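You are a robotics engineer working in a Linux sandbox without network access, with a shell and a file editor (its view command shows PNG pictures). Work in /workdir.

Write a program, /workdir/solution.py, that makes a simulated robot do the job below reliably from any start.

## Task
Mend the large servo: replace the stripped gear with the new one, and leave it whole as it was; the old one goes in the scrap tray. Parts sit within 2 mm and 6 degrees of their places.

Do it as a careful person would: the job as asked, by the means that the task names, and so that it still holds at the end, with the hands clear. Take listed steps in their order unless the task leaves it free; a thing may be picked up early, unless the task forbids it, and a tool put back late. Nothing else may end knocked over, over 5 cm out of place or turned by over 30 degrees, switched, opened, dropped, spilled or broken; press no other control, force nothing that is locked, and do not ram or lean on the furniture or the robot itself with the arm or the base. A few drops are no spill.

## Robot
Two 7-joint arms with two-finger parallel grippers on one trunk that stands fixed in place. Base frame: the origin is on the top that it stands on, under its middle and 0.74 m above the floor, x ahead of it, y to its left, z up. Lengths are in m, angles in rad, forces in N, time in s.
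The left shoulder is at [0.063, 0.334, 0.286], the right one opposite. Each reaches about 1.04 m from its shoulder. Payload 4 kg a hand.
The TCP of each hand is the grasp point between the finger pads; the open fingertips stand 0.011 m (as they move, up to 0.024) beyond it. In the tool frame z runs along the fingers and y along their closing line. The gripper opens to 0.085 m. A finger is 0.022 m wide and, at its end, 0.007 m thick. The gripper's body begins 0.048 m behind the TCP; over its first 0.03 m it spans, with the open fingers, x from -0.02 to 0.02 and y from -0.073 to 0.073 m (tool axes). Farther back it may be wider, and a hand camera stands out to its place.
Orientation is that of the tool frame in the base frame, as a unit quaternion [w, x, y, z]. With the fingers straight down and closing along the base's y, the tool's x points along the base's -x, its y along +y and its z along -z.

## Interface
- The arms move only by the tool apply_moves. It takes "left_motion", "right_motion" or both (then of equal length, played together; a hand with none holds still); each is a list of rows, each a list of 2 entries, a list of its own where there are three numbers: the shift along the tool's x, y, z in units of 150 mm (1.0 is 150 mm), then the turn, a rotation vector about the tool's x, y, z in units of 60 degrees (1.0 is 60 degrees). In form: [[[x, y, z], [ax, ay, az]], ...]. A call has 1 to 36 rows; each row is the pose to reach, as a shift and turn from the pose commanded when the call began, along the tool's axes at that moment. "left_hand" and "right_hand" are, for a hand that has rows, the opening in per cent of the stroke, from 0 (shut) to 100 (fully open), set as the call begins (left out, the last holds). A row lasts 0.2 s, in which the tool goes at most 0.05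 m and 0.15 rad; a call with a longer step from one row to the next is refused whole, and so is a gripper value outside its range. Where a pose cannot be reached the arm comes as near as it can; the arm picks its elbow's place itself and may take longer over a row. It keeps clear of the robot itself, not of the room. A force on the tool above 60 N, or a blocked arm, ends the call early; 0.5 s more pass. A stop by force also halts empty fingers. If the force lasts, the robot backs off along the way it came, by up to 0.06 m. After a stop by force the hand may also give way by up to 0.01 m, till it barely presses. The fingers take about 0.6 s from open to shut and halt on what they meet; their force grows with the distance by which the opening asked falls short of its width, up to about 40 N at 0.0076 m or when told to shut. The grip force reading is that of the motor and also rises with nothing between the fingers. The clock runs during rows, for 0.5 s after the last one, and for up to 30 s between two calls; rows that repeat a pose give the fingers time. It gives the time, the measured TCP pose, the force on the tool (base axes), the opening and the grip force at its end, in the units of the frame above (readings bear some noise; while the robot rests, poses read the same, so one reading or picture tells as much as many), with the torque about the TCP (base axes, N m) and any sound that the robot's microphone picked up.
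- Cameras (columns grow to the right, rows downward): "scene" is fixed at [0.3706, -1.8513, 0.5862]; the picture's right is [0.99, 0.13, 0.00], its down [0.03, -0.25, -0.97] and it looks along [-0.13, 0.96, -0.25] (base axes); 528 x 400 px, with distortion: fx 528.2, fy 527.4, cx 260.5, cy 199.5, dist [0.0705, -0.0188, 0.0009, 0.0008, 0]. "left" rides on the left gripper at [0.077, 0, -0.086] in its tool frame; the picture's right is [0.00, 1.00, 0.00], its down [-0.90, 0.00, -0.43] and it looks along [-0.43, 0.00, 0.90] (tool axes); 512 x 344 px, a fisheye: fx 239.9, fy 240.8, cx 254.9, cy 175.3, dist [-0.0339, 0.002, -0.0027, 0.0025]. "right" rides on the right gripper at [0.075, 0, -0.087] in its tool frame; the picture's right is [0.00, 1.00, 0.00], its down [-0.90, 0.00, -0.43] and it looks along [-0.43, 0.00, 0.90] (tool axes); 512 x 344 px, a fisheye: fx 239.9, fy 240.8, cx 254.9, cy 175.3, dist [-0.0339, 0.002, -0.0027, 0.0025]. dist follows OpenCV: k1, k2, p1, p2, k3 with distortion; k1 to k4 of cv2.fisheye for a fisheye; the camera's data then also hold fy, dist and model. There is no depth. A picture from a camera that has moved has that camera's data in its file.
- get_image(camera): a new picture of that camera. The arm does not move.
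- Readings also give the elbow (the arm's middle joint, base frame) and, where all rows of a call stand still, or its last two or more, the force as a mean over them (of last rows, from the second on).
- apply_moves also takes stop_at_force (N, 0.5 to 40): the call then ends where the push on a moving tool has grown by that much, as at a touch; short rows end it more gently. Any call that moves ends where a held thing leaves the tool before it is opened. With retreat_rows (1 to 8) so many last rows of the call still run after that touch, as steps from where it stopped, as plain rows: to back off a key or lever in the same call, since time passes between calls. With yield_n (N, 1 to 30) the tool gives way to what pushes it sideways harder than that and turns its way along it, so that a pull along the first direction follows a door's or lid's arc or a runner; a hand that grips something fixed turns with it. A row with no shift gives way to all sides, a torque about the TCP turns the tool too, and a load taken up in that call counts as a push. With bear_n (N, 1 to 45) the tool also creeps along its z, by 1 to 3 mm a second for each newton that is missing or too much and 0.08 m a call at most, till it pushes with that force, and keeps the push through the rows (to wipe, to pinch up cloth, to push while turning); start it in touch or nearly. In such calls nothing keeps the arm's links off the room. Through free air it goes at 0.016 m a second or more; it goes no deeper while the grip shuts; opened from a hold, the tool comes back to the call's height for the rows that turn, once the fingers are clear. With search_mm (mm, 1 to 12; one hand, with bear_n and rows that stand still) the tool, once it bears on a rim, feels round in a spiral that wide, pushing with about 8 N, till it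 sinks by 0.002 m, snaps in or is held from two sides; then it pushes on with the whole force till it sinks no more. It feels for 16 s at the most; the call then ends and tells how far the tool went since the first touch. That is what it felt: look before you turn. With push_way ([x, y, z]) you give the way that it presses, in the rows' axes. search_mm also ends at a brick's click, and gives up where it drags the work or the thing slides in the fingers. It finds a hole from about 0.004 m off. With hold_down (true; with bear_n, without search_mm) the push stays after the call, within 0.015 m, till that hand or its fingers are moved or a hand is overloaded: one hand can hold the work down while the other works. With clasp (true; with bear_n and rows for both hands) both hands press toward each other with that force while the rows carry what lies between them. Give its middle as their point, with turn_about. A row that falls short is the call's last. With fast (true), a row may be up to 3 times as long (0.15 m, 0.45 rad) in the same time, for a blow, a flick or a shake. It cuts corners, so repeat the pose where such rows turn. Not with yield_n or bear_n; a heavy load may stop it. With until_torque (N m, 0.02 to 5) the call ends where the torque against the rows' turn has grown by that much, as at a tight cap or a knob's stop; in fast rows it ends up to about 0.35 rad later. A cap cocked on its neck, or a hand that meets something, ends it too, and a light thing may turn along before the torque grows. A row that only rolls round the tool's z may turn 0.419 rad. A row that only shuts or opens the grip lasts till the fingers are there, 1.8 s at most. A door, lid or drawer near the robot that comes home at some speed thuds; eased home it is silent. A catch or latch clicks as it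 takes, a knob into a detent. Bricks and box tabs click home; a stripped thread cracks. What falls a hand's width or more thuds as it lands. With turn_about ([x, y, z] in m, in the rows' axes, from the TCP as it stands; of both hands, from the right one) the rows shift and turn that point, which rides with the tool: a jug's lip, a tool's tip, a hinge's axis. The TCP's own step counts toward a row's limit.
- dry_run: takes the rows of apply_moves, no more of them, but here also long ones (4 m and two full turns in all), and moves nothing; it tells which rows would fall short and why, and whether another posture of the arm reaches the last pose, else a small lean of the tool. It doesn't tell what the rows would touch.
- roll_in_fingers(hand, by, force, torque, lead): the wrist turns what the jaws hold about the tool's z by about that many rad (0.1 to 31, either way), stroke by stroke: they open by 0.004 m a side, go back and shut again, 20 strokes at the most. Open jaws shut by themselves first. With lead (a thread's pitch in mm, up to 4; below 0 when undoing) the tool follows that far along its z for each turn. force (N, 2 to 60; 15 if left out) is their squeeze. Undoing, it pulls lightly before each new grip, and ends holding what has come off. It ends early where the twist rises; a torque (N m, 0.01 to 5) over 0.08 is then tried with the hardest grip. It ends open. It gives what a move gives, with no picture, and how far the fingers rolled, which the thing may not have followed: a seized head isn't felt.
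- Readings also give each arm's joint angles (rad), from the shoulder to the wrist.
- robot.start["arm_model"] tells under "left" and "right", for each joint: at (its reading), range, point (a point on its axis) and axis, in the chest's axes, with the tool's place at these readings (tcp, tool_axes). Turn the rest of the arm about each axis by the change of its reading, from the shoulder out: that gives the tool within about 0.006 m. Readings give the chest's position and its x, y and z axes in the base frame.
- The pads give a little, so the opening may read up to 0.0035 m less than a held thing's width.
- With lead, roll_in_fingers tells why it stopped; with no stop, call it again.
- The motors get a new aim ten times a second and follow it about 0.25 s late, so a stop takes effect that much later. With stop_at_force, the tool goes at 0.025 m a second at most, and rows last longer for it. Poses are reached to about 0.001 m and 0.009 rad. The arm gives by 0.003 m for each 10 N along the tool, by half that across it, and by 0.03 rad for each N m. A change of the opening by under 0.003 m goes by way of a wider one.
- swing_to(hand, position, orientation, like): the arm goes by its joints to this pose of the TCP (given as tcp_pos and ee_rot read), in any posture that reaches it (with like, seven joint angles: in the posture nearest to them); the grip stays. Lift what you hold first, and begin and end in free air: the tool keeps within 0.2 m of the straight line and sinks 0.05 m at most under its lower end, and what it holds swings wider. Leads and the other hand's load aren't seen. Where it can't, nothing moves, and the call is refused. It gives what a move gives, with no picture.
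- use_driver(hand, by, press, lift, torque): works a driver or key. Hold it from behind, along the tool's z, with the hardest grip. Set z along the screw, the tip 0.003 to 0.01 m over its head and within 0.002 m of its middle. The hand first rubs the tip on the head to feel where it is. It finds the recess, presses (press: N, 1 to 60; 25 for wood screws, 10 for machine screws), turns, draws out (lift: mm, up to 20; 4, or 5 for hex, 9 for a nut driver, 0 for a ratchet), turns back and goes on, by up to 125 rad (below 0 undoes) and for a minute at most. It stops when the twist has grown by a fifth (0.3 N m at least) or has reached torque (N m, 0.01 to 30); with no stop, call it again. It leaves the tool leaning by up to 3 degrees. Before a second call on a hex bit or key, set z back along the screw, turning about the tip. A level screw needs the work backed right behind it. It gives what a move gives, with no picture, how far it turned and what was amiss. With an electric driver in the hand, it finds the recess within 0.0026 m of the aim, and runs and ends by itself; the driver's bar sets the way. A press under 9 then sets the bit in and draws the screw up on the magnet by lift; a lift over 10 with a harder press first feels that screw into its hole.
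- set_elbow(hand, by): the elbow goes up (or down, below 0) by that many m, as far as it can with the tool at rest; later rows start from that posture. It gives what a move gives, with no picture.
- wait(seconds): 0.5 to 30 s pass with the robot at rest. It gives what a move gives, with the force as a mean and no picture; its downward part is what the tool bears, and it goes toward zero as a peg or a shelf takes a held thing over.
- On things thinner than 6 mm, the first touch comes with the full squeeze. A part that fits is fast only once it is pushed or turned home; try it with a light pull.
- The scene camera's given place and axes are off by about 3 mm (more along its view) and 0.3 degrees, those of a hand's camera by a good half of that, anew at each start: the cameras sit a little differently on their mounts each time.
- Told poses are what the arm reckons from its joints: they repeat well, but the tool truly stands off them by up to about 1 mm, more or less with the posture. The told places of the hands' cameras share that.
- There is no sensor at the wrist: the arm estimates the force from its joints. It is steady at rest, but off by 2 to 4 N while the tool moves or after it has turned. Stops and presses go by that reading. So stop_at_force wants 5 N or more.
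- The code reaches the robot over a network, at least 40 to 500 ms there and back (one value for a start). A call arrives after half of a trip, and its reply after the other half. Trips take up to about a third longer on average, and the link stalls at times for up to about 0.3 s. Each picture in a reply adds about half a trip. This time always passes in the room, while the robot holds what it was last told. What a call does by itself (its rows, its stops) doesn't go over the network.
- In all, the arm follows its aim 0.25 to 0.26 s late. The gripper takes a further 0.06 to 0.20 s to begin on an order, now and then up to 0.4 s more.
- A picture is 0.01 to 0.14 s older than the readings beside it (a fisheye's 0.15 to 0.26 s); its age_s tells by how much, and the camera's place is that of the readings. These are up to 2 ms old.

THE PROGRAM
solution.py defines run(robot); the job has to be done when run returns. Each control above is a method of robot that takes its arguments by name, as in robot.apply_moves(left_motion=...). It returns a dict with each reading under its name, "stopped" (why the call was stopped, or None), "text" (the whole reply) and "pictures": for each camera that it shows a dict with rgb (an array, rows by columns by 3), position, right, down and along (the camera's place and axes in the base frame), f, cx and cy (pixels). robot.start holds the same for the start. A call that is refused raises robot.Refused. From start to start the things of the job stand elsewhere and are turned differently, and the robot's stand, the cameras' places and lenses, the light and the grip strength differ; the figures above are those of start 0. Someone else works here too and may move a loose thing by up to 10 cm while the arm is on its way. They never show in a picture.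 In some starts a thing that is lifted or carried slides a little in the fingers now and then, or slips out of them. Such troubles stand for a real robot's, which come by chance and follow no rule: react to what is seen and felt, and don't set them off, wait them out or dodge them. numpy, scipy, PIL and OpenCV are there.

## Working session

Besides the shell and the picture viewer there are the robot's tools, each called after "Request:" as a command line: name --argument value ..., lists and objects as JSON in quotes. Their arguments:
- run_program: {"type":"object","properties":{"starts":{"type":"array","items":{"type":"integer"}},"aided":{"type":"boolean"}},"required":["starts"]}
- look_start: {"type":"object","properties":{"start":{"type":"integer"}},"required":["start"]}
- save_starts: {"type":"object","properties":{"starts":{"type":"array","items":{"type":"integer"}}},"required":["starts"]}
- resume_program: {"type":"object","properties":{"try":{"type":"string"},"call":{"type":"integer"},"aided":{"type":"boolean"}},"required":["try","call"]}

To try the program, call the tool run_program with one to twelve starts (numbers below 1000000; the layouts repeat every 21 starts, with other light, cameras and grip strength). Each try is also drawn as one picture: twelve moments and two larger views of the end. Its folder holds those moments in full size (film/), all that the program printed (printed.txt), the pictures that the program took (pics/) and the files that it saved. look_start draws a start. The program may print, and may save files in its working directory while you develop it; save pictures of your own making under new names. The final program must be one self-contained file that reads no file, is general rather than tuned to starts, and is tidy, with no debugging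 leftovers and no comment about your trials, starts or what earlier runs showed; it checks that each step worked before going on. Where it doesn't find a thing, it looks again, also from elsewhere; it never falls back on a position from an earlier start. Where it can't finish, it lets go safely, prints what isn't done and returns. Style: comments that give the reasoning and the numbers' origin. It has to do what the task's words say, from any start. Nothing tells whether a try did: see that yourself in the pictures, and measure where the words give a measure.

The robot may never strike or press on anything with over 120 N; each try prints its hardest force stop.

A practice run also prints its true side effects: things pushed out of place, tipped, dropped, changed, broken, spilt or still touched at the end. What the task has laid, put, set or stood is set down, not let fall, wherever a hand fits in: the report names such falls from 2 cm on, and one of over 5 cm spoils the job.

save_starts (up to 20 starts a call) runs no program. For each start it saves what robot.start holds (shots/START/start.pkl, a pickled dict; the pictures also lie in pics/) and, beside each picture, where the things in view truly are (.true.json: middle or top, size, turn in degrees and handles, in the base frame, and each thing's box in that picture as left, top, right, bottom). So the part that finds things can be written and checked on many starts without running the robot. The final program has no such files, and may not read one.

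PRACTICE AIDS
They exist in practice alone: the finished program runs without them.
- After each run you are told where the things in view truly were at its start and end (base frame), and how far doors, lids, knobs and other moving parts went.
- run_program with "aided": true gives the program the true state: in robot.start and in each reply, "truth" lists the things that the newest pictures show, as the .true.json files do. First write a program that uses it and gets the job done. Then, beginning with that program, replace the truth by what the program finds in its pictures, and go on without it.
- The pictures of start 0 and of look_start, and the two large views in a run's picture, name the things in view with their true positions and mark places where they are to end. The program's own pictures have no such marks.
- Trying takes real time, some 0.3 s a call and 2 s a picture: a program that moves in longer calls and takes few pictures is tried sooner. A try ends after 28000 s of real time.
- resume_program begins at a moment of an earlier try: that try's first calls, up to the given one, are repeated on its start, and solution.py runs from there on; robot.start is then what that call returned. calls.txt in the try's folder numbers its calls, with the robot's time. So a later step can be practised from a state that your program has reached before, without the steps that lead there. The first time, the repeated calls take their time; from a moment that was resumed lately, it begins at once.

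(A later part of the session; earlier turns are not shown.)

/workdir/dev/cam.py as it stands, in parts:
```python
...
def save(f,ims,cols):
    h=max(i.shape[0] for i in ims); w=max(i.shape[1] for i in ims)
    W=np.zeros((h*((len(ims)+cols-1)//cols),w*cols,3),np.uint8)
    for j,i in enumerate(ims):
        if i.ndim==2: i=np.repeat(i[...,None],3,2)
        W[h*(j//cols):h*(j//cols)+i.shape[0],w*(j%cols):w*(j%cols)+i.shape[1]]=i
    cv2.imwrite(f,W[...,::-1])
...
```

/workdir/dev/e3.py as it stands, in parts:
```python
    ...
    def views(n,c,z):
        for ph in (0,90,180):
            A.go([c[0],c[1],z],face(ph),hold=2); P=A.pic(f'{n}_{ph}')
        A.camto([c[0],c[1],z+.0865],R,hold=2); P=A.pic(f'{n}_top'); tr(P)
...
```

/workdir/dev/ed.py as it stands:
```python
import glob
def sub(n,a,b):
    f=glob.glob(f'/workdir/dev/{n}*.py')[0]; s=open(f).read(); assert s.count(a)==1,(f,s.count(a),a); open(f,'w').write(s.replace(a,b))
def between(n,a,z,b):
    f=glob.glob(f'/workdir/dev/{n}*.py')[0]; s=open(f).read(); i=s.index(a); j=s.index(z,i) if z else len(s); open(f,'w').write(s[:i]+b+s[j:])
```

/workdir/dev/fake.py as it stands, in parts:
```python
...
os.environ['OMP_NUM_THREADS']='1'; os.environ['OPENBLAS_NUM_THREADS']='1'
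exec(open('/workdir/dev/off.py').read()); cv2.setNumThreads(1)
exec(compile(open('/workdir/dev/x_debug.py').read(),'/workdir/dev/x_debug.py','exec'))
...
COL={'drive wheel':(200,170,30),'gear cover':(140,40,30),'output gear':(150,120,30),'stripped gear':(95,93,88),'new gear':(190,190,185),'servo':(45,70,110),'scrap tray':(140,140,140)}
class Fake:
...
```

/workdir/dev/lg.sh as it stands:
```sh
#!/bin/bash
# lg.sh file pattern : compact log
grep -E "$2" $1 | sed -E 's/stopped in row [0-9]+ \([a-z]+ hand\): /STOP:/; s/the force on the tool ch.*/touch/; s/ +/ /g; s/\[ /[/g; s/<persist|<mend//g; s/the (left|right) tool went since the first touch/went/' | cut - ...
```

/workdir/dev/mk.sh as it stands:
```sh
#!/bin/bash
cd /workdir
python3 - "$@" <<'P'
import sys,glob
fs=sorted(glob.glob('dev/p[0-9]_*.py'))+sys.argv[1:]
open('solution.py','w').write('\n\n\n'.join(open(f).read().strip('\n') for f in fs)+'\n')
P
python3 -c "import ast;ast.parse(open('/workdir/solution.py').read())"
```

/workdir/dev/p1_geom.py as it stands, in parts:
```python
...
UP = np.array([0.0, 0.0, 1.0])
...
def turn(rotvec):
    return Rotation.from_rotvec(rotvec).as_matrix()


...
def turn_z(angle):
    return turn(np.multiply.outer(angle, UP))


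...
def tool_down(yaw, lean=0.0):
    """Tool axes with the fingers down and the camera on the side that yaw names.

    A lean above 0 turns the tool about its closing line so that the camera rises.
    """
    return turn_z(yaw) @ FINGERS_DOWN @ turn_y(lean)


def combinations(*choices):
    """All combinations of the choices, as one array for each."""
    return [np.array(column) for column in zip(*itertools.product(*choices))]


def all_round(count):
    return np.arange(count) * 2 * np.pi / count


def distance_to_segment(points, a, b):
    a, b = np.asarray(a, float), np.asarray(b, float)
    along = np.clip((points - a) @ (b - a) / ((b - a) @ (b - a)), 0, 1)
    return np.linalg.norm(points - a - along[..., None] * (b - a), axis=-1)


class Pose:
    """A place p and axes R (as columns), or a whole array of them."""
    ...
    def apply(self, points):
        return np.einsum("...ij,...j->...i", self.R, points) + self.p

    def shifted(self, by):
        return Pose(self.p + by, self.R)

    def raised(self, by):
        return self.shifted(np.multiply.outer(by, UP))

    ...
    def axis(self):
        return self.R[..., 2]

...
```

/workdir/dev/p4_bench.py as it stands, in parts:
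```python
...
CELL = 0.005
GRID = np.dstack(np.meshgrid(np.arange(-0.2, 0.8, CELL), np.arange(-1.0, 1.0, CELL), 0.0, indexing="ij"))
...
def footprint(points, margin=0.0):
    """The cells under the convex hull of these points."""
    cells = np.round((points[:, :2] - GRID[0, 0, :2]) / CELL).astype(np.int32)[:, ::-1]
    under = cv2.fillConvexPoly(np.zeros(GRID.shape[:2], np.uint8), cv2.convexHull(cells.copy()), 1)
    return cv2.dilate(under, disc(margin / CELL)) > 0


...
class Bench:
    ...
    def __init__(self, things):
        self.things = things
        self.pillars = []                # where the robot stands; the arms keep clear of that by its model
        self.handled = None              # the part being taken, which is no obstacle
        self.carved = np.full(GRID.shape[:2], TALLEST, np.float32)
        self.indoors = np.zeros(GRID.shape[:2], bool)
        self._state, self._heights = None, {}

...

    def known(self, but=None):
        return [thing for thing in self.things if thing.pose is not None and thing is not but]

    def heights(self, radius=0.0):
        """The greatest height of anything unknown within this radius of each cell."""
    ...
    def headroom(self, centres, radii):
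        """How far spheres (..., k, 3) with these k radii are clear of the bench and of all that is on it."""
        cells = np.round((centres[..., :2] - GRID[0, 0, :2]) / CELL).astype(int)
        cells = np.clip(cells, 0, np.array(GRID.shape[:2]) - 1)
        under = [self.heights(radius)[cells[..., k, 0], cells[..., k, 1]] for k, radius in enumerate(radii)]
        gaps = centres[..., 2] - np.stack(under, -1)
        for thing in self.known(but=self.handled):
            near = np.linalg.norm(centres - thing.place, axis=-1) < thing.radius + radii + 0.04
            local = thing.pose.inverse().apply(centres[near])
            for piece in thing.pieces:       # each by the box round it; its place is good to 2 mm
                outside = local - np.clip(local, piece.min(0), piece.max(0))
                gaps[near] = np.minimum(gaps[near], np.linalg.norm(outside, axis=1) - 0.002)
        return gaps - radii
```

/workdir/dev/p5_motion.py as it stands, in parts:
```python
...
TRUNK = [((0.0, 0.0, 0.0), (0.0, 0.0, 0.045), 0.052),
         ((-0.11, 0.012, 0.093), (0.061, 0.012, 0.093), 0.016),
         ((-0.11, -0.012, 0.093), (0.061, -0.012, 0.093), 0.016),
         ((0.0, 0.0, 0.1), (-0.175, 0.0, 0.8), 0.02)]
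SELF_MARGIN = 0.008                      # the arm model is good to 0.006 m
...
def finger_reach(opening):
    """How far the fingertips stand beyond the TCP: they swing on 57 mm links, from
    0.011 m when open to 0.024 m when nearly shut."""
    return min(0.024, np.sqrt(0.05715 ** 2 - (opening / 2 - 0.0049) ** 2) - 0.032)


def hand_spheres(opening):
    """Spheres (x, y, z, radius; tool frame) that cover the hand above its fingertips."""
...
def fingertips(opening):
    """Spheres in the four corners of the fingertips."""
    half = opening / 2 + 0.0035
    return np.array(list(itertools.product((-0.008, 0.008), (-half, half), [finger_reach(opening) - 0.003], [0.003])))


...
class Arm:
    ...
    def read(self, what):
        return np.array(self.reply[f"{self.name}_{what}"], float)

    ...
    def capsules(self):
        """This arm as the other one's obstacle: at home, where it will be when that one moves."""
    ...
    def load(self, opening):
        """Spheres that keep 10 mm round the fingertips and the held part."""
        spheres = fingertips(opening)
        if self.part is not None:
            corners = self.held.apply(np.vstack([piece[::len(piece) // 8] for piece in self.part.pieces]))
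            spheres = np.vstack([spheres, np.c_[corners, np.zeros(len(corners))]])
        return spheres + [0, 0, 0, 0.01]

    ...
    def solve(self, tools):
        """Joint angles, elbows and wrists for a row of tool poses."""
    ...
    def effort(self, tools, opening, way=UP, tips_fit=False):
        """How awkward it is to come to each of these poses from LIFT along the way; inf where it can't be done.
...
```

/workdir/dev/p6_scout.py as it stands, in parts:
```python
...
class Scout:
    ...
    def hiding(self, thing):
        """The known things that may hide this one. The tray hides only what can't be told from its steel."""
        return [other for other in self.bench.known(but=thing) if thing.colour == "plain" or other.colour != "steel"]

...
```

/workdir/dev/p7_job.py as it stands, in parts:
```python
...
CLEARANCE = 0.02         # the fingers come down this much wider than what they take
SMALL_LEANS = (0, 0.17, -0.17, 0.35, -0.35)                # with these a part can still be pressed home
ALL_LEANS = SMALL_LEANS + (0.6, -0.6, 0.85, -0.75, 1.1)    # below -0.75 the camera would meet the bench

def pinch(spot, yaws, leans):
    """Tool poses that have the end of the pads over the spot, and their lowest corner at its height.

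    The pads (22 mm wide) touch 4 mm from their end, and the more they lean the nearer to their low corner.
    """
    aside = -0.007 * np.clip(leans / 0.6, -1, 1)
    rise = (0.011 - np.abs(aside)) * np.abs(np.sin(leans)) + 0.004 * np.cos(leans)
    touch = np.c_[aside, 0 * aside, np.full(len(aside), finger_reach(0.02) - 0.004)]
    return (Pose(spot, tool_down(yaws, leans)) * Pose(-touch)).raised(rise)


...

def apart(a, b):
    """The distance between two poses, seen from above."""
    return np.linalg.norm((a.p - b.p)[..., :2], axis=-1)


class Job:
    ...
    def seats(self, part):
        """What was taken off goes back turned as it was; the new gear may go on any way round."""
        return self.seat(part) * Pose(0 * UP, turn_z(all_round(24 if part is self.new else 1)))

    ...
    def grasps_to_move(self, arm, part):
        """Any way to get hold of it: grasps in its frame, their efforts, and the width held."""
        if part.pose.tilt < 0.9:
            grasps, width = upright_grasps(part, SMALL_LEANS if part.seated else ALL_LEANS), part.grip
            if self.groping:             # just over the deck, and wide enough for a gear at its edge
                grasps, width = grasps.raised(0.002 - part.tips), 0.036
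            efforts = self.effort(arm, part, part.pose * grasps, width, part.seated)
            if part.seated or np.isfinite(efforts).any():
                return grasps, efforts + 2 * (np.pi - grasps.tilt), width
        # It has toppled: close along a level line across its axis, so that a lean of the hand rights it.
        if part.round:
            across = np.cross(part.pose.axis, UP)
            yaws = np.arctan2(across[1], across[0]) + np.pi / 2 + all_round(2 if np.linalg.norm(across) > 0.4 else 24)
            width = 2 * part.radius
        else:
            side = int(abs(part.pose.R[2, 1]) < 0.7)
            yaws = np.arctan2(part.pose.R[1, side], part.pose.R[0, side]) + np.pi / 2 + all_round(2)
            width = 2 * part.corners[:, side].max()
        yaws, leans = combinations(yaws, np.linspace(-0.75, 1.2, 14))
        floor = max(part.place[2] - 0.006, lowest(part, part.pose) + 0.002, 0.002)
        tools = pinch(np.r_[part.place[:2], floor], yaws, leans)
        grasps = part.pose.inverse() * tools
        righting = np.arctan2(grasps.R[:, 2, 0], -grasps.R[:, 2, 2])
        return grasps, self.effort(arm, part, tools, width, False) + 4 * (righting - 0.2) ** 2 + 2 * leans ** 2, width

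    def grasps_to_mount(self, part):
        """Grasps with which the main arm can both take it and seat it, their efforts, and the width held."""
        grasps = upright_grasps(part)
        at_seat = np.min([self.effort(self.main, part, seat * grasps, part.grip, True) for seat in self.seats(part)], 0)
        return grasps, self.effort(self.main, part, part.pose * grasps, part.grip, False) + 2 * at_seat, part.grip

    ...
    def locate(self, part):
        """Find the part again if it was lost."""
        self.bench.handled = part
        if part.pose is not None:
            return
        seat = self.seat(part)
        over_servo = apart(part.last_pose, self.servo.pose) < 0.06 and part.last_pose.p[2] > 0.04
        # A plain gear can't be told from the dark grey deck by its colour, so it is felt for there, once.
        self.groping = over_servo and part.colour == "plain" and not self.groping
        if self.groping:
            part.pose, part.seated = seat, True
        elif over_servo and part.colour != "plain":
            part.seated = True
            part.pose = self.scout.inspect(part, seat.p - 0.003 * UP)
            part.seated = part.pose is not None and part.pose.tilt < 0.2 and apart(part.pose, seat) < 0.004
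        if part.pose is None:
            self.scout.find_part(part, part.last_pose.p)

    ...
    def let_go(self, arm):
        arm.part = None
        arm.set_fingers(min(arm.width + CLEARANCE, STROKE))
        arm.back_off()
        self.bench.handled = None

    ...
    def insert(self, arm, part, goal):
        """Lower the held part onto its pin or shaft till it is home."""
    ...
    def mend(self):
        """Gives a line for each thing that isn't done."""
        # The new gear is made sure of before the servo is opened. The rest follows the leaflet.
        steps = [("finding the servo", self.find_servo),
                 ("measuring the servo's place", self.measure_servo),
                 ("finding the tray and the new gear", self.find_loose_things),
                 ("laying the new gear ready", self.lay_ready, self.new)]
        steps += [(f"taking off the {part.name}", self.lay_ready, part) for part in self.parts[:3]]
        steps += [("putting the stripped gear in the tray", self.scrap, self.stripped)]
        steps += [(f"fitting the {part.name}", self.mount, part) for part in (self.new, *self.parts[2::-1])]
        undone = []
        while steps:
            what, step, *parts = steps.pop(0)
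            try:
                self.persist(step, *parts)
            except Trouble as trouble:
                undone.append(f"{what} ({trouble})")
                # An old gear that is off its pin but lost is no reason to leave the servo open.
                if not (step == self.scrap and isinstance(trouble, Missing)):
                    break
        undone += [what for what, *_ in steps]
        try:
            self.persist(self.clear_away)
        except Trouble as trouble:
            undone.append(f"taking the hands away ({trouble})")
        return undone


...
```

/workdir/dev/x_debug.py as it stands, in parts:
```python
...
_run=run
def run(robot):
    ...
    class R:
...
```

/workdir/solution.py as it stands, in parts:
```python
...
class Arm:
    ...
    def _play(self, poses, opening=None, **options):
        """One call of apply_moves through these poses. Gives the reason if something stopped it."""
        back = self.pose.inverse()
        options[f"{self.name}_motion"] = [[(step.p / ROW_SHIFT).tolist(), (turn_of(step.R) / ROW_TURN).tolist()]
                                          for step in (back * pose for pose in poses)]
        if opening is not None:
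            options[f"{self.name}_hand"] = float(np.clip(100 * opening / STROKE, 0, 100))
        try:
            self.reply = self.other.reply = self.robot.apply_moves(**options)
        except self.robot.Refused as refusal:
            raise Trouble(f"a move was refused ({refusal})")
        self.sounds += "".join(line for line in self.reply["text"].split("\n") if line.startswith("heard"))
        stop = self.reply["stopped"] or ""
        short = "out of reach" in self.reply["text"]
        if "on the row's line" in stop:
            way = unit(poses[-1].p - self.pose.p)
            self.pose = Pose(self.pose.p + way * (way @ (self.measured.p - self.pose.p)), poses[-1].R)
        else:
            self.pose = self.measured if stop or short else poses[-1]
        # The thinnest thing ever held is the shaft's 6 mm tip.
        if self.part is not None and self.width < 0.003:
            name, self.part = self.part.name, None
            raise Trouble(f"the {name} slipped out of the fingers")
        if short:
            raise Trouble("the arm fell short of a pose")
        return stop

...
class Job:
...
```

```bash
cd /workdir && python3 - <<'E'
import sys; sys.path.insert(0,'/workdir/dev')
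from ed import *
sub('p4',"        self.handled = None              # the part being taken, which is no obstacle","        self.ignored = []                # what is no obstacle just now, such as the part being taken")
sub('p4',"""    def known(self, but=None):
        return [thing for thing in self.things if thing.pose is not None and thing is not but]""","""    def known(self, but=()):
        return [thing for thing in self.things if thing.pose is not None and thing not in but]""")
sub('p4',"but=self.handled","but=self.ignored")
sub('p6',"known(but=thing)","known(but=[thing])")
sub('p7',"self.bench.handled = part","self.bench.ignored = [part]")
sub('p7',"self.bench.handled = None","self.bench.ignored = []")
sub('p7',"""        at_seat = np.min([self.effort(self.main, part, seat * grasps, part.grip, True) for seat in self.seats(part)], 0)
""","""        self.bench.ignored = [other for other in self.parts if other.seated] + [part]     # those above will be off
        at_seat = np.min([self.effort(self.main, part, seat * grasps, part.grip, True) for seat in self.seats(part)], 0)
        self.bench.ignored = [part]
""")
E
time python3 dev/fake.py 0 1 2 3 11 12;  dev/lg.sh /tmp/fake/0/log.txt "found|confirm|TROUBLE|travel<(pick|lay)" 170 | head -20
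```

```text
0(0) OK 397s cpu 24 pics 56 carries 9 neither hand can get at the new gear. neither hand can get at the new gear. neither hand can get at the new gear. neither hand can get at the new gear. neither hand can g
1(1) OK 245s cpu 11 pics 28 carries 8 Done 
2(2) OK 252s cpu 10 pics 27 carries 8 Done 
3(3) OK 254s cpu 11 pics 27 carries 9 Done 
11(11) OK 264s cpu 11 pics 28 carries 9 Done 
12(12) OK 251s cpu 11 pics 26 carries 9 Done 
[29 71s] found new gear [73.9 -227.1 4.5] yaw 0.1 tilt 22.0 TRUE [0.074, -0.227, 0.005] z yaw 180 tilt 22
[29 71s] TROUBLE neither hand can get at the new gear | ['']
[37 89s] found new gear [73.9 -227.1 4.5] yaw 0.1 tilt 22.0 TRUE [0.074, -0.227, 0.005] z yaw 180 tilt 22
[37 89s] TROUBLE neither hand can get at the new gear | ['']
[45 107s] found new gear [73.9 -227.1 4.5] yaw 0.1 tilt 21.5 TRUE [0.074, -0.227, 0.005] z yaw 180 tilt 22
[45 107s] TROUBLE neither hand can get at the new gear | ['']
[53 124s] found new gear [74. -227.1 4.5] yaw 0.1 tilt 21.8 TRUE [0.074, -0.227, 0.005] z yaw 180 tilt 22
[53 124s] TROUBLE neither hand can get at the new gear | ['']
[61 139s] found new gear [73.9 -227.1 4.5] yaw 0.1 tilt 21.2 TRUE [0.074, -0.227, 0.005] z yaw 180 tilt 22
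[61 139s] TROUBLE neither hand can get at the new gear | ['']
[69 153s] found new gear [73.9 -227.2 4.4] yaw 0.1 tilt 22.0 TRUE [0.074, -0.227, 0.005] z yaw 180 tilt 22
[69 153s] TROUBLE neither hand can get at the new gear | ['']
[77 168s] found new gear [73.8 -227. 4.7] yaw 0.1 tilt 21.4 TRUE [0.074, -0.227, 0.005] z yaw 180 tilt 22
[77 168s] TROUBLE neither hand can get at the new gear | ['']
[85 186s] found new gear [73.9 -227.2 4.4] yaw 0.1 tilt 21.9 TRUE [0.074, -0.227, 0.005] z yaw 180 tilt 22
[86 193s] l travel<pick<take 32 [56.8 -212.2 85. ] yaw 41.6 tilt 163.7 err [-0. 0. 0.] F [0. 0. 0.] w 30.0 elb 0
[87 193s] confirm new gear True [73.9 -227.2 4.4] yaw 0.1 tilt 21.9 match 0.94 sight 1.00 TRUE [0.074, -0.227, 0.005] z yaw 180 tilt 22
[92 205s] l travel<lay_down<park 20 [222.3 -258. 84.3] yaw 41.6 tilt 159.9 err [0. 0. 0.] F [0. 0. 0.] w 10.5 elb 0
[97 214s] l travel<pick<take 7 [123.2 -214. 157. ] yaw 15.4 tilt 180.0 err [-0. 0. -0.] F [0. 0. 0.] w 48.0 elb 0
[104 227s] l travel<lay_down<park 9 [140. -100. 79.] yaw 15.4 tilt 180.0 err [-0. 0. -0.] F [0. 0. 0.] w 28.0 elb 0
real	0m44.436s
user	1m16.801s
sys	0m1.739s
```

```bash
cd /workdir && cat > /tmp/dbg.py <<'E'
import sys; sys.argv=['x']
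src=open('/workdir/dev/fake.py').read().split("if __name__")[0]; exec(src)
def take(s,part,arms,_t=Job.take):
        s.locate(part)
        arm=s.arms[0]; out=[]
        for frame in('part','world'):
          for lean in ALL_LEANS:
            yaws=all_round(24); g=pinch(part.tips*UP,yaws,np.full(24,lean)); op=.03
            T0=part.pose*g if frame=='part' else Pose(part.pose.apply(.012*UP)-.012*UP)*g
            for i in range(24):
                T=T0[i].shifted(np.outer([0,.025,.05],-T0[i].axis))
                ang,el,wr=arm.solve(T); sp=hand_spheres(op); H=T[:,None].apply(sp[:,:3])
                G=np.min([distance_to_segment(H,a,b)-sp[:,3]-r for a,b,r in TRUNK+arm.other.capsules()],(0,1))-SELF_MARGIN
                hr=s.bench.headroom(H,sp[:,3]).min(0); tp=fingertips(op); ht=s.bench.headroom(T[:1,None].apply(tp[:,:3]),tp[:,3]).min()
                room=arm.room(T,op).min()
                out.append((min(G.min(),max(hr.min(),-.004),ht)-(room==-1)*.003,f"{frame} lean {lean} yaw {np.degrees(T0[i].yaw):.0f} self {G.min()*1000:.0f}@{G.argmin()} head {hr.min()*1000:.0f}@{hr.argmin()} {(H[0,hr.argmin()]*1000).round()} tips {ht*1000:.0f} room {room*1000:.0f} q {ang[0][3:].round(1)}"))
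        for o in sorted(out,reverse=True)[:28]: print(o[1])
        h=s.bench.heights(); im=cv2.applyColorMap(np.uint8(np.clip(h/.3,0,1)*255),cv2.COLORMAP_JET)[:120,90:230,::-1]
        save('/tmp/v.png',[cv2.resize(im[::-1,::-1],None,fx=4,fy=4,interpolation=0)],1); sys.stdout.flush()
        os._exit(0)
Job.take=take
os.chdir('/tmp/fake/0'); run(Fake(0,None))
E
python3 /tmp/dbg.py | head -30; python3 - <<'E'
import pickle
for P in pickle.load(open('/workdir/runs/014_start126/views.pkl','rb')):
    for t in P['truth']:
        if t['name'] in('leaflet','position card'): print(t['name'],t['centre'],t['size'],t['yaw']); raise SystemExit
E
```

```text
part lean -0.6 yaw 25 self 5@14 head -0@13 [  84. -239.   77.] tips 9 room -0 q [ 1.8 -0.5  0.4 -1.5]
world lean 1.1 yaw 180 self 9@9 head -143@4 [ 325. -227.  155.] tips 12 room -149 q [ 1.  -0.9  1.6  2.5]
world lean 1.1 yaw 0 self -1@13 head -251@7 [ -55. -227.   43.] tips 11 room -251 q [ 1.1  0.9  1.5 -2.5]
world lean 1.1 yaw -165 self 21@8 head -143@4 [ 316. -161.  155.] tips 9 room -149 q [ 1.4 -1.1  1.3  2.6]
world lean 1.1 yaw -15 self 13@13 head -251@7 [ -51. -195.   43.] tips 8 room -251 q [ 1.4  1.1  1.3 -2.6]
world lean 1.1 yaw -120 self 42@14 head -22@9 [ 118. -201.   49.] tips 5 room -22 q [ 2.2  1.  -1.1  0.1]
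world lean 1.1 yaw -105 self 6@2 head -15@9 [ 110. -189.   49.] tips 5 room -15 q [ 2.3  0.5 -1.3  0.2]
world lean 0.85 yaw 180 self 3@10 head -26@0 [ 136. -227.   85.] tips 12 room -49 q [ 1.2 -0.8  1.3  2.4]
world lean 0.85 yaw -90 self 17@7 head -13@9 [  98. -189.   59.] tips 4 room -13 q [ 2.3  0.  -0.9  0. ]
world lean 0.85 yaw -30 self 20@13 head -220@7 [ -29. -170.   74.] tips 5 room -220 q [ 1.7  1.3  0.9 -2.6]
world lean 0.85 yaw -165 self 16@9 head -26@0 [ 134. -210.   85.] tips 9 room -26 q [ 1.5 -1.   1.1  2.4]
world lean 0.85 yaw -150 self 25@8 head -22@9 [ 116. -233.   59.] tips 6 room -22 q [ 1.7 -1.2  0.9  2.5]
world lean 0.85 yaw -15 self 7@13 head -220@7 [ -41. -197.   74.] tips 8 room -220 q [ 1.5  1.   1.1 -2.4]
world lean 0.85 yaw -120 self 39@8 head -22@9 [ 113. -209.   59.] tips 5 room -22 q [ 2.1  1.  -0.8 -0.2]
world lean 0.85 yaw -105 self 36@7 head -22@9 [ 107. -198.   59.] tips 5 room -22 q [ 2.2  0.5 -0.8 -0. ]
world lean 0.6 yaw -90 self 12@5 head -49@14 [  21. -182.   95.] tips 4 room -49 q [ 2.1  0.  -0.3 -0. ]
world lean 0.6 yaw -75 self 6@4 head -199@14 [  11. -196.   95.] tips 2 room -199 q [ 2.1 -0.7 -0.3  0.3]
world lean 0.6 yaw -45 self 15@5 head -194@7 [   1. -159.  100.] tips 1 room -194 q [ 1.9  1.3  0.5 -2.3]
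world lean 0.6 yaw -30 self 11@13 head -194@7 [ -14. -179.  100.] tips 2 room -194 q [ 1.7  1.   0.7 -2.2]
world lean 0.6 yaw -165 self 6@10 head -20@0 [ 116. -215.  100.] tips 8 room -20 q [ 1.5 -0.8  0.9  2.2]
world lean 0.6 yaw -150 self 15@5 head -22@9 [ 106. -239.   67.] tips 6 room -22 q [ 1.7 -1.   0.7  2.2]
world lean 0.6 yaw -135 self 14@5 head -24@10 [ 135. -229.   95.] tips 5 room -24 q [ 1.8 -1.3  0.5  2.3]
world lean 0.6 yaw -105 self 12@5 head -22@10 [ 127. -196.   95.] tips 5 room -22 q [ 2.1  0.8 -0.3 -0.4]
world lean 0.35 yaw -45 self -3@15 head -126@7 [  16. -173.  121.] tips 1 room -126 q [ 1.7  0.6  0.5 -1.5]
world lean -0.75 yaw 30 self 23@12 head -23@0 [ 121. -197.   92.] tips 6 room -23 q [ 1.7 -1.2  0.8 -0.7]
world lean -0.75 yaw 165 self 3@10 head -238@5 [ -62. -192.   52.] tips 7 room -238 q [1.5 0.9 1.  0.8]
world lean -0.75 yaw 150 self 16@9 head -238@5 [ -48. -159.   52.] tips 4 room -238 q [1.7 1.2 0.8 0.7]
world lean -0.75 yaw 15 self 13@13 head -26@0 [ 127. -212.   92.] tips 8 room -26 q [ 1.5 -0.9  1.  -0.8]
leaflet [-0.16, -0.333, 0.133] [0.42, 0.193, 0.265] 70.0
```

```bash
cd /workdir && python3 - <<'E'
import sys; sys.path.insert(0,'/workdir/dev')
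from ed import *
between('p7','SMALL_LEANS = (','\n\ndef pinch','')
between('p7','def pinch(','def apart','''def pinch(spot, yaws, leans, cants=0.0):
    """Tool poses that have the end of the pads over the spot, and their lowest corner at its height.

    The pads (22 mm wide) touch 4 mm from their end, and the more they lean the nearer to their
    low corner. A cant tips the closing line itself, and one open finger comes down by it.
    """
    aside = -0.007 * np.clip(leans / 0.6, -1, 1)
    rise = (0.011 - np.abs(aside)) * np.abs(np.sin(leans)) + 0.004 * np.cos(leans) + 0.008 * np.abs(cants)
    touch = np.c_[aside, 0 * aside, np.full(len(aside), finger_reach(0.02) - 0.004)]
    axes = turn_z(yaws) @ turn(np.multiply.outer(cants, [1.0, 0.0, 0.0])) @ tool_down(0.0, leans)
    return (Pose(spot, axes) * Pose(-touch)).raised(rise)


def upright_grasps(part, any_way=False):
    """Tool poses, in the part's frame, that hold it as it goes on the servo.

    To be pressed home it is held within 20 degrees of its axis. Only to get it out of a tight
    place the hand may lean till the camera or the wrist nears the bench.
    """
    leans = np.arange(-4, 7) * 0.175 if any_way else np.arange(-2, 3) * 0.175
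    yaws, leans, cants, along = combinations(all_round((48 if any_way else 24) if part.round else 2), leans,
                                             (0, 0.22, -0.22) if any_way else (0,),
                                             (0,) if part.round else (0, 0.012, -0.012))
    return pinch(np.outer(along, [1, 0, 0]) + part.tips * UP, yaws, leans, cants)


''')
sub('p7',"upright_grasps(part, SMALL_LEANS if part.seated else ALL_LEANS)","upright_grasps(part, any_way=not part.seated)")
sub('p7',"efforts + 2 * (np.pi - grasps.tilt), width","efforts + 2 * (np.pi - grasps.tilt) + 8 * np.abs(grasps.R[:, 2, 1]), width")
sub('p7','''self.find_loose_things),
                 ("laying the new gear ready", self.lay_ready, self.new)]''','''self.find_loose_things)]''')
sub('p7',"# The new gear is made sure of before the servo is opened. The rest follows the leaflet.","# Everything is found before the servo is opened. The rest follows the leaflet.")
E
cat > dev/feas.py <<'E'
import sys; A=sys.argv[1:]; sys.argv=['x']
src=open('/workdir/dev/fake.py').read().split("if __name__")[0]; exec(src)
class Stop(BaseException): pass
def job(n):
    out=[]
    def mount(s,part):
        s.locate(part); p0=part.pose; print(n,'grasps at its place',[int(np.isfinite(s.grasps_to_move(a,part)[1]).sum()) for a in s.arms],flush=True)
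        h=s.bench.heights(); im=np.repeat(np.uint8(255-np.clip(h/.3,0,1)*200)[...,None],3,2)
        for t in s.bench.known(): im[footprint(t.pose.apply(t.corners))]=COL[t.name]
        im=cv2.resize(im,None,fx=4,fy=4,interpolation=0)
        part.pose=None; free=CELL*ndimage.distance_transform_edt((s.bench.headroom(GRID[:,:,None]+.004*UP,np.zeros(1))[...,0]>0)&(np.min([np.linalg.norm(GRID-q,axis=2) for q in s.bench.pillars],0)>.05))
        for i in range(0,200,4):
            for j in range(0,400,4):
                if free[i,j]>.02 and np.linalg.norm(GRID[i,j]-p0.p)<.115:
                    part.pose=Pose(GRID[i,j]); c=(255,0,0)
                    for a,col in zip(s.arms,((0,160,0),(0,0,255))):
                        if np.isfinite(s.grasps_to_move(a,part)[1]).any(): c=col; break
                    cv2.circle(im,(4*j+2,4*i+2),4,c,-1)
        i,j=(4*(p0.p-GRID[0,0])[:2]/CELL).astype(int); cv2.circle(im,(int(j),int(i)),80,(0,0,0),1); out.append(im[i-125:i+125,j-125:j+125][::-1,::-1].copy()); cv2.putText(out[0],str(n),(3,16),0,.6,(255,0,255),2); raise Stop
    Job.mount=mount; os.chdir('/tmp')
    try: _run(Fake(n,None))
    except Stop: return out[0]
from multiprocessing import Pool
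save('/tmp/v.png',Pool(2).map(job,[int(a) for a in A],1),5)
E
time python3 dev/feas.py 0 1 2 6 7 11 12 13 14 15 | tr '\n' ' '
```

```text
0 grasps at its place [47, 26] 1 grasps at its place [170, 74] 2 grasps at its place [516, 31] 6 grasps at its place [304, 181] 7 grasps at its place [114, 57] 11 grasps at its place [159, 138] 12 grasps at its place [193, 79] 13 grasps at its place [362, 52] 14 grasps at its place [224, 95] 15 grasps at its place [198, 207] 
real	1m23.408s
user	2m27.316s
sys	0m0.940s
```

View /tmp/v.png

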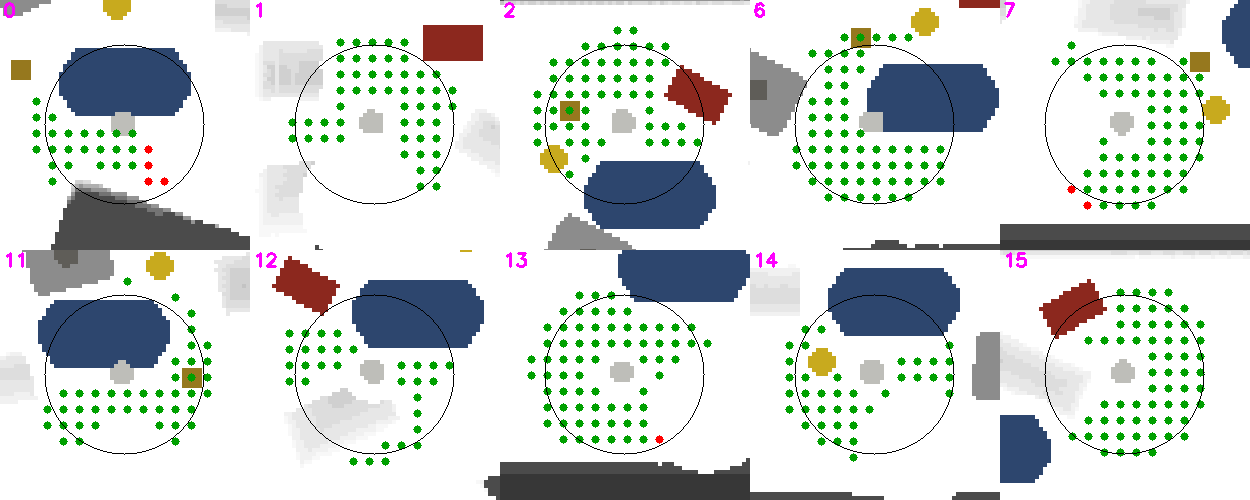

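```bash
cd /workdir && time python3 dev/fake.py $(seq 0 20) | grep -v "OK.*[0-9] Done"; time timeout 400 python3 dev/fake.py move $(seq 21 41) | cut -c1-250
```

```text
21(0) OK 279s cpu 9 pics 28 carries 9 Done 
22(1) OK 251s cpu 9 pics 27 carries 8 Done 
23(2) OK 273s cpu 13 pics 33 carries 8 the drive wheel is no longer where it was. Done 
24(3) OK 257s cpu 9 pics 27 carries 9 Done 
25(4) OK 255s cpu 10 pics 30 carries 8 the drive wheel is no longer where it was. Done 
26(5) OK 271s cpu 10 pics 26 carries 8 Done 
27(6) OK 247s cpu 8 pics 27 carries 8 Done 
28(7) OK 256s cpu 9 pics 29 carries 8 the scrap tray is no longer where it was. Done 
29(8) OK 254s cpu 8 pics 31 carries 8 the drive wheel is no longer where it was. Done 
30(9) OK 236s cpu 9 pics 30 carries 8 Done 
31(10) OK 252s cpu 10 pics 30 carries 8 the drive wheel is no longer where it was. Done 
32(11) OK 264s cpu 9 pics 28 carries 9 Done 
33(12) OK 254s cpu 9 pics 27 carries 9 Done 
34(13) OK 243s cpu 9 pics 29 carries 8 Done 
35(14) OK 265s cpu 9 pics 31 carries 9 the drive wheel is no longer where it was. Done 
36(15) OK 250s cpu 10 pics 27 carries 8 Done 
37(16) OK 262s cpu 8 pics 25 carries 8 Done 
38(17) OK 260s cpu 11 pics 26 carries 9 Done 
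39(18) OK 251s cpu 8 pics 26 carries 9 Done 
40(19) OK 232s cpu 10 pics 25 carries 8 Done 
41(20) OK 245s cpu 9 pics 25 carries 8 Done 
real	1m40.483s
user	3m12.764s
sys	0m4.836s

real	1m40.413s
user	3m12.904s
sys	0m4.733s
```

```bash
cd /workdir && dev/mk.sh && cp solution.py keep/v2.py && dev/mk.sh dev/x_debug.py && time timeout 560 python3 dev/fake.py slip $(seq 42 62) | sed 's/ slipped out of the fingers/ SLIP/' | cut -c1-250
```

```text
42(0) OK 328s cpu 12 pics 34 carries 11 slip output gear 45 the output gear SLIP. Done 
43(1) OK 280s cpu 10 pics 33 carries 10 slip drive wheel 49 the drive wheel SLIP. Done 
44(2) OK 298s cpu 19 pics 37 carries 9 slip drive wheel 90 the drive wheel SLIP. Done 
45(3) OK 361s cpu 21 pics 43 carries 12 slip new gear 125 the new gear SLIP. Done 
46(4) OK 310s cpu 13 pics 35 carries 10 slip gear cover 90 the gear cover SLIP. Done 
47(5) OK 321s cpu 14 pics 31 carries 10 slip drive wheel 49 the drive wheel SLIP. Done 
48(6) OK 292s cpu 12 pics 33 carries 10 slip output gear 45 the output gear SLIP. Done 
49(7) FAIL 289s cpu 19 pics 54 carries 5 slip new gear 90 the new gear SLIP. neither hand can get at the new gear. neither hand can get at the new gear. neither hand can get at the new gear || : fitting the new gear (neither hand can get at the new g
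50(8) OK 300s cpu 12 pics 35 carries 10 slip gear cover 90 the gear cover SLIP. Done 
51(9) OK 378s cpu 21 pics 66 carries 8 slip stripped gear 125 the stripped gear SLIP. Not done: putting the stripped gear in the tray (the stripped gear is nowhere to be seen). 
52(10) OK 248s cpu 9 pics 25 carries 8 Done 
53(11) OK 384s cpu 33 pics 44 carries 13 slip output gear 180 the output gear SLIP. Done 
54(12) OK 273s cpu 12 pics 31 carries 9 Done 
55(13) OK 293s cpu 17 pics 35 carries 10 slip new gear 90 the new gear SLIP. Done 
56(14) OK 227s cpu 9 pics 25 carries 8 Done 
57(15) OK 376s cpu 20 pics 42 carries 11 slip new gear 90 the new gear SLIP. Done 
58(16) OK 257s cpu 9 pics 26 carries 8 Done 
59(17) OK 320s cpu 21 pics 36 carries 11 slip drive wheel 90 the drive wheel SLIP. Done 
60(18) OK 252s cpu 7 pics 26 carries 9 Done 
61(19) OK 281s cpu 10 pics 31 carries 10 slip drive wheel 49 the drive wheel SLIP. Done 
62(20) OK 325s cpu 22 pics 39 carries 10 slip gear cover 90 the gear cover SLIP. Done 
real	2m51.492s
user	5m17.565s
sys	0m6.577s
```

Request:
run_program --starts '[126,137,132,141]' --aided true

```text
start 126: the program ran to its end; ended at 614 s after 301 calls; force stops 0; side effects: none; picture: runs/015_start126/film.png
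truly, at the start (base frame, m): new gear middle [0.071, -0.227, 0.012], turned 65.0 degrees; gear cover middle [0.123, -0.23, 0.062], turned 90.0 degrees; drive wheel middle [0.123, -0.214, 0.086], turned 90.0 degrees; scrap top [0.262, -0.112, 0.004], turned 114.0 degrees; gear holder middle [0.214, -0.41, 0.011], turned 84.0 degrees; puzzle piece middle [0.223, -0.621, 0.009], turned 3.0 degrees; scrap tray middle [0.262, -0.112, 0.012], turned 114.0 degrees
truly, at the end (base frame, m): output gear middle [0.123, -0.215, 0.069], turned 94.0 degrees; gear cover middle [0.123, -0.23, 0.062], turned 90.0 degrees; drive wheel middle [0.219, -0.221, 0.008], turned 90.0 degrees; stripped gear middle [0.261, -0.113, 0.012], turned 60.0 degrees; scrap top [0.262, -0.112, 0.004], turned 114.0 degrees; puzzle piece middle [0.223, -0.718, 0.009], turned 179.0 degrees; puzzle piece middle [0.083, -0.718, 0.009], turned -1.0 degrees; puzzle piece middle [0.223, -0.621, 0.009], turned 3.0 degrees; small dish middle [0.073, -0.62, 0.011], turned 90.0 degrees; puzzle piece middle [0.223, -0.815, 0.009], turned 87.0 degrees; puzzle piece middle [0.083, -0.815, 0.009], turned 92.0 degrees; gear holder middle [0.214, -0.41, 0.011], turned 84.0 degrees
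Trying again: the output gear slipped out of the fingers.
Trying again: the fingers met something on their way to the drive wheel.
Trying again: the fingers met something on their way to the drive wheel.
Trying again: the fingers met something on their way to the drive wheel.
Trying again: the fingers met something on their way to the drive wheel.
Trying again: the fingers met something on their way to the drive wheel.
Trying again: the fingers met something on their way to the drive wheel.
Trying again: the fingers met something on their way to the drive wheel.
Trying again: the fingers met something on their way to the drive wheel.
Trying again: the fingers met something on their way to the drive wheel.
Trying again: the fingers met something on their way to the drive wheel.
Not done: fitting the drive wheel (the fingers met something on their way to the drive wheel).

start 137: the program ran to its end; ended at 362 s after 174 calls; force stops 0; side effects: none; picture: runs/015_start137/film.png
truly, at the start (base frame, m): new gear middle [0.124, 0.007, 0.011], turned 0.0 degrees; gear cover middle [0.177, 0.03, 0.062], turned -90.0 degrees; drive wheel middle [0.177, 0.014, 0.086], turned -90.0 degrees; scrap top [0.274, 0.076, 0.004], turned -76.0 degrees; leaflet middle [0.449, 0.009, 0.133], turned -89.0 degrees; trackball ball middle [0.24, -0.15, 0.025], turned -177.0 degrees; scrap tray middle [0.274, 0.076, 0.012], turned -76.0 degrees; small dish middle [0.24, -0.15, 0.011], turned -80.0 degrees; small dish middle [0.227, 0.42, 0.011], turned -90.0 degrees; position card middle [0.466, -0.435, 0.124], turned -90.0 degrees; gear holder middle [0.112, 0.186, 0.011], turned -80.0 degrees
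truly, at the end (base frame, m): new gear middle [0.177, 0.033, 0.06], turned 74.0 degrees; gear cover middle [0.177, 0.03, 0.062], turned -90.0 degrees; drive wheel middle [0.177, 0.015, 0.086], turned -90.0 degrees; stripped gear middle [0.275, 0.077, 0.012], turned -90.0 degrees; scrap top [0.274, 0.076, 0.004], turned -76.0 degrees; position card middle [0.466, -0.435, 0.124], turned -90.0 degrees; puzzle piece middle [0.077, 0.615, 0.009], turned -93.0 degrees; puzzle piece middle [0.217, 0.615, 0.009], turned -88.0 degrees; puzzle piece middle [0.217, 0.518, 0.009], turned 179.0 degrees; puzzle piece middle [0.077, 0.518, 0.009], turned -1.0 degrees; trackball ball middle [0.24, -0.15, 0.025], turned -177.0 degrees; small dish middle [0.24, -0.15, 0.011], turned -80.0 degrees; puzzle piece middle [0.077, 0.421, 0.009], turned -177.0 degrees; small dish middle [0.227, 0.42, 0.011], turned -90.0 degrees; leaflet middle [0.449, 0.009, 0.133], turned -89.0 degrees
Trying again: the output gear is no longer where it was.
Trying again: the arm fell short of a pose.
The servo is mended, and the stripped gear lies in the scrap tray.

start 132: the program ran to its end; ended at 280 s after 130 calls; force stops 0; side effects: none; picture: runs/015_start132/film.png
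truly, at the start (base frame, m): new gear middle [0.095, -0.154, 0.008], turned 88.0 degrees; gear cover middle [0.123, -0.23, 0.062], turned 90.0 degrees; drive wheel middle [0.123, -0.214, 0.086], turned 90.0 degrees; scrap top [0.135, -0.009, 0.004], turned 65.0 degrees; gear holder middle [0.248, -0.42, 0.011], turned 130.0 degrees; puzzle piece middle [0.223, -0.621, 0.009], turned 3.0 degrees
truly, at the end (base frame, m): output gear middle [0.123, -0.215, 0.069], turned 87.0 degrees; gear cover middle [0.123, -0.23, 0.062], turned 90.0 degrees; drive wheel middle [0.123, -0.215, 0.086], turned 91.0 degrees; stripped gear middle [0.135, -0.009, 0.012], turned 30.0 degrees; scrap top [0.135, -0.009, 0.004], turned 65.0 degrees; puzzle piece middle [0.223, -0.718, 0.009], turned 179.0 degrees; puzzle piece middle [0.083, -0.718, 0.009], turned -1.0 degrees; puzzle piece middle [0.223, -0.621, 0.009], turned 3.0 degrees; small dish middle [0.073, -0.62, 0.011], turned 90.0 degrees; puzzle piece middle [0.223, -0.815, 0.009], turned 87.0 degrees; puzzle piece middle [0.083, -0.815, 0.009], turned 92.0 degrees; gear holder middle [0.248, -0.42, 0.011], turned 130.0 degrees
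The servo is mended, and the stripped gear lies in the scrap tray.

start 141: the program ran to its end; ended at 293 s after 134 calls; force stops 0; side effects: none; picture: runs/015_start141/film.png
truly, at the start (base frame, m): new gear middle [0.221, -0.402, 0.008], turned -168.0 degrees; gear cover middle [0.123, -0.23, 0.062], turned 90.0 degrees; drive wheel middle [0.123, -0.214, 0.086], turned 90.0 degrees; scrap top [0.225, -0.061, 0.004], turned 88.0 degrees; puzzle piece middle [0.223, -0.621, 0.009], turned 3.0 degrees; puzzle piece middle [0.223, -0.718, 0.009], turned 179.0 degrees; puzzle piece middle [0.223, -0.815, 0.009], turned 87.0 degrees; scrap tray middle [0.225, -0.061, 0.012], turned 88.0 degrees; puzzle piece middle [0.083, -0.718, 0.009], turned -1.0 degrees; small dish middle [0.073, -0.62, 0.011], turned 90.0 degrees
truly, at the end (base frame, m): output gear middle [0.123, -0.215, 0.069], turned 92.0 degrees; gear cover middle [0.123, -0.23, 0.062], turned 90.0 degrees; drive wheel middle [0.123, -0.215, 0.086], turned 90.0 degrees; stripped gear middle [0.226, -0.06, 0.012], turned 90.0 degrees; scrap top [0.226, -0.061, 0.004], turned 88.0 degrees; puzzle piece middle [0.223, -0.718, 0.009], turned 179.0 degrees; puzzle piece middle [0.083, -0.718, 0.009], turned -1.0 degrees; puzzle piece middle [0.223, -0.621, 0.009], turned 3.0 degrees; small dish middle [0.073, -0.62, 0.011], turned 90.0 degrees; puzzle piece middle [0.223, -0.815, 0.009], turned 87.0 degrees; puzzle piece middle [0.083, -0.815, 0.009], turned 92.0 degrees
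The servo is mended, and the stripped gear lies in the scrap tray.
```

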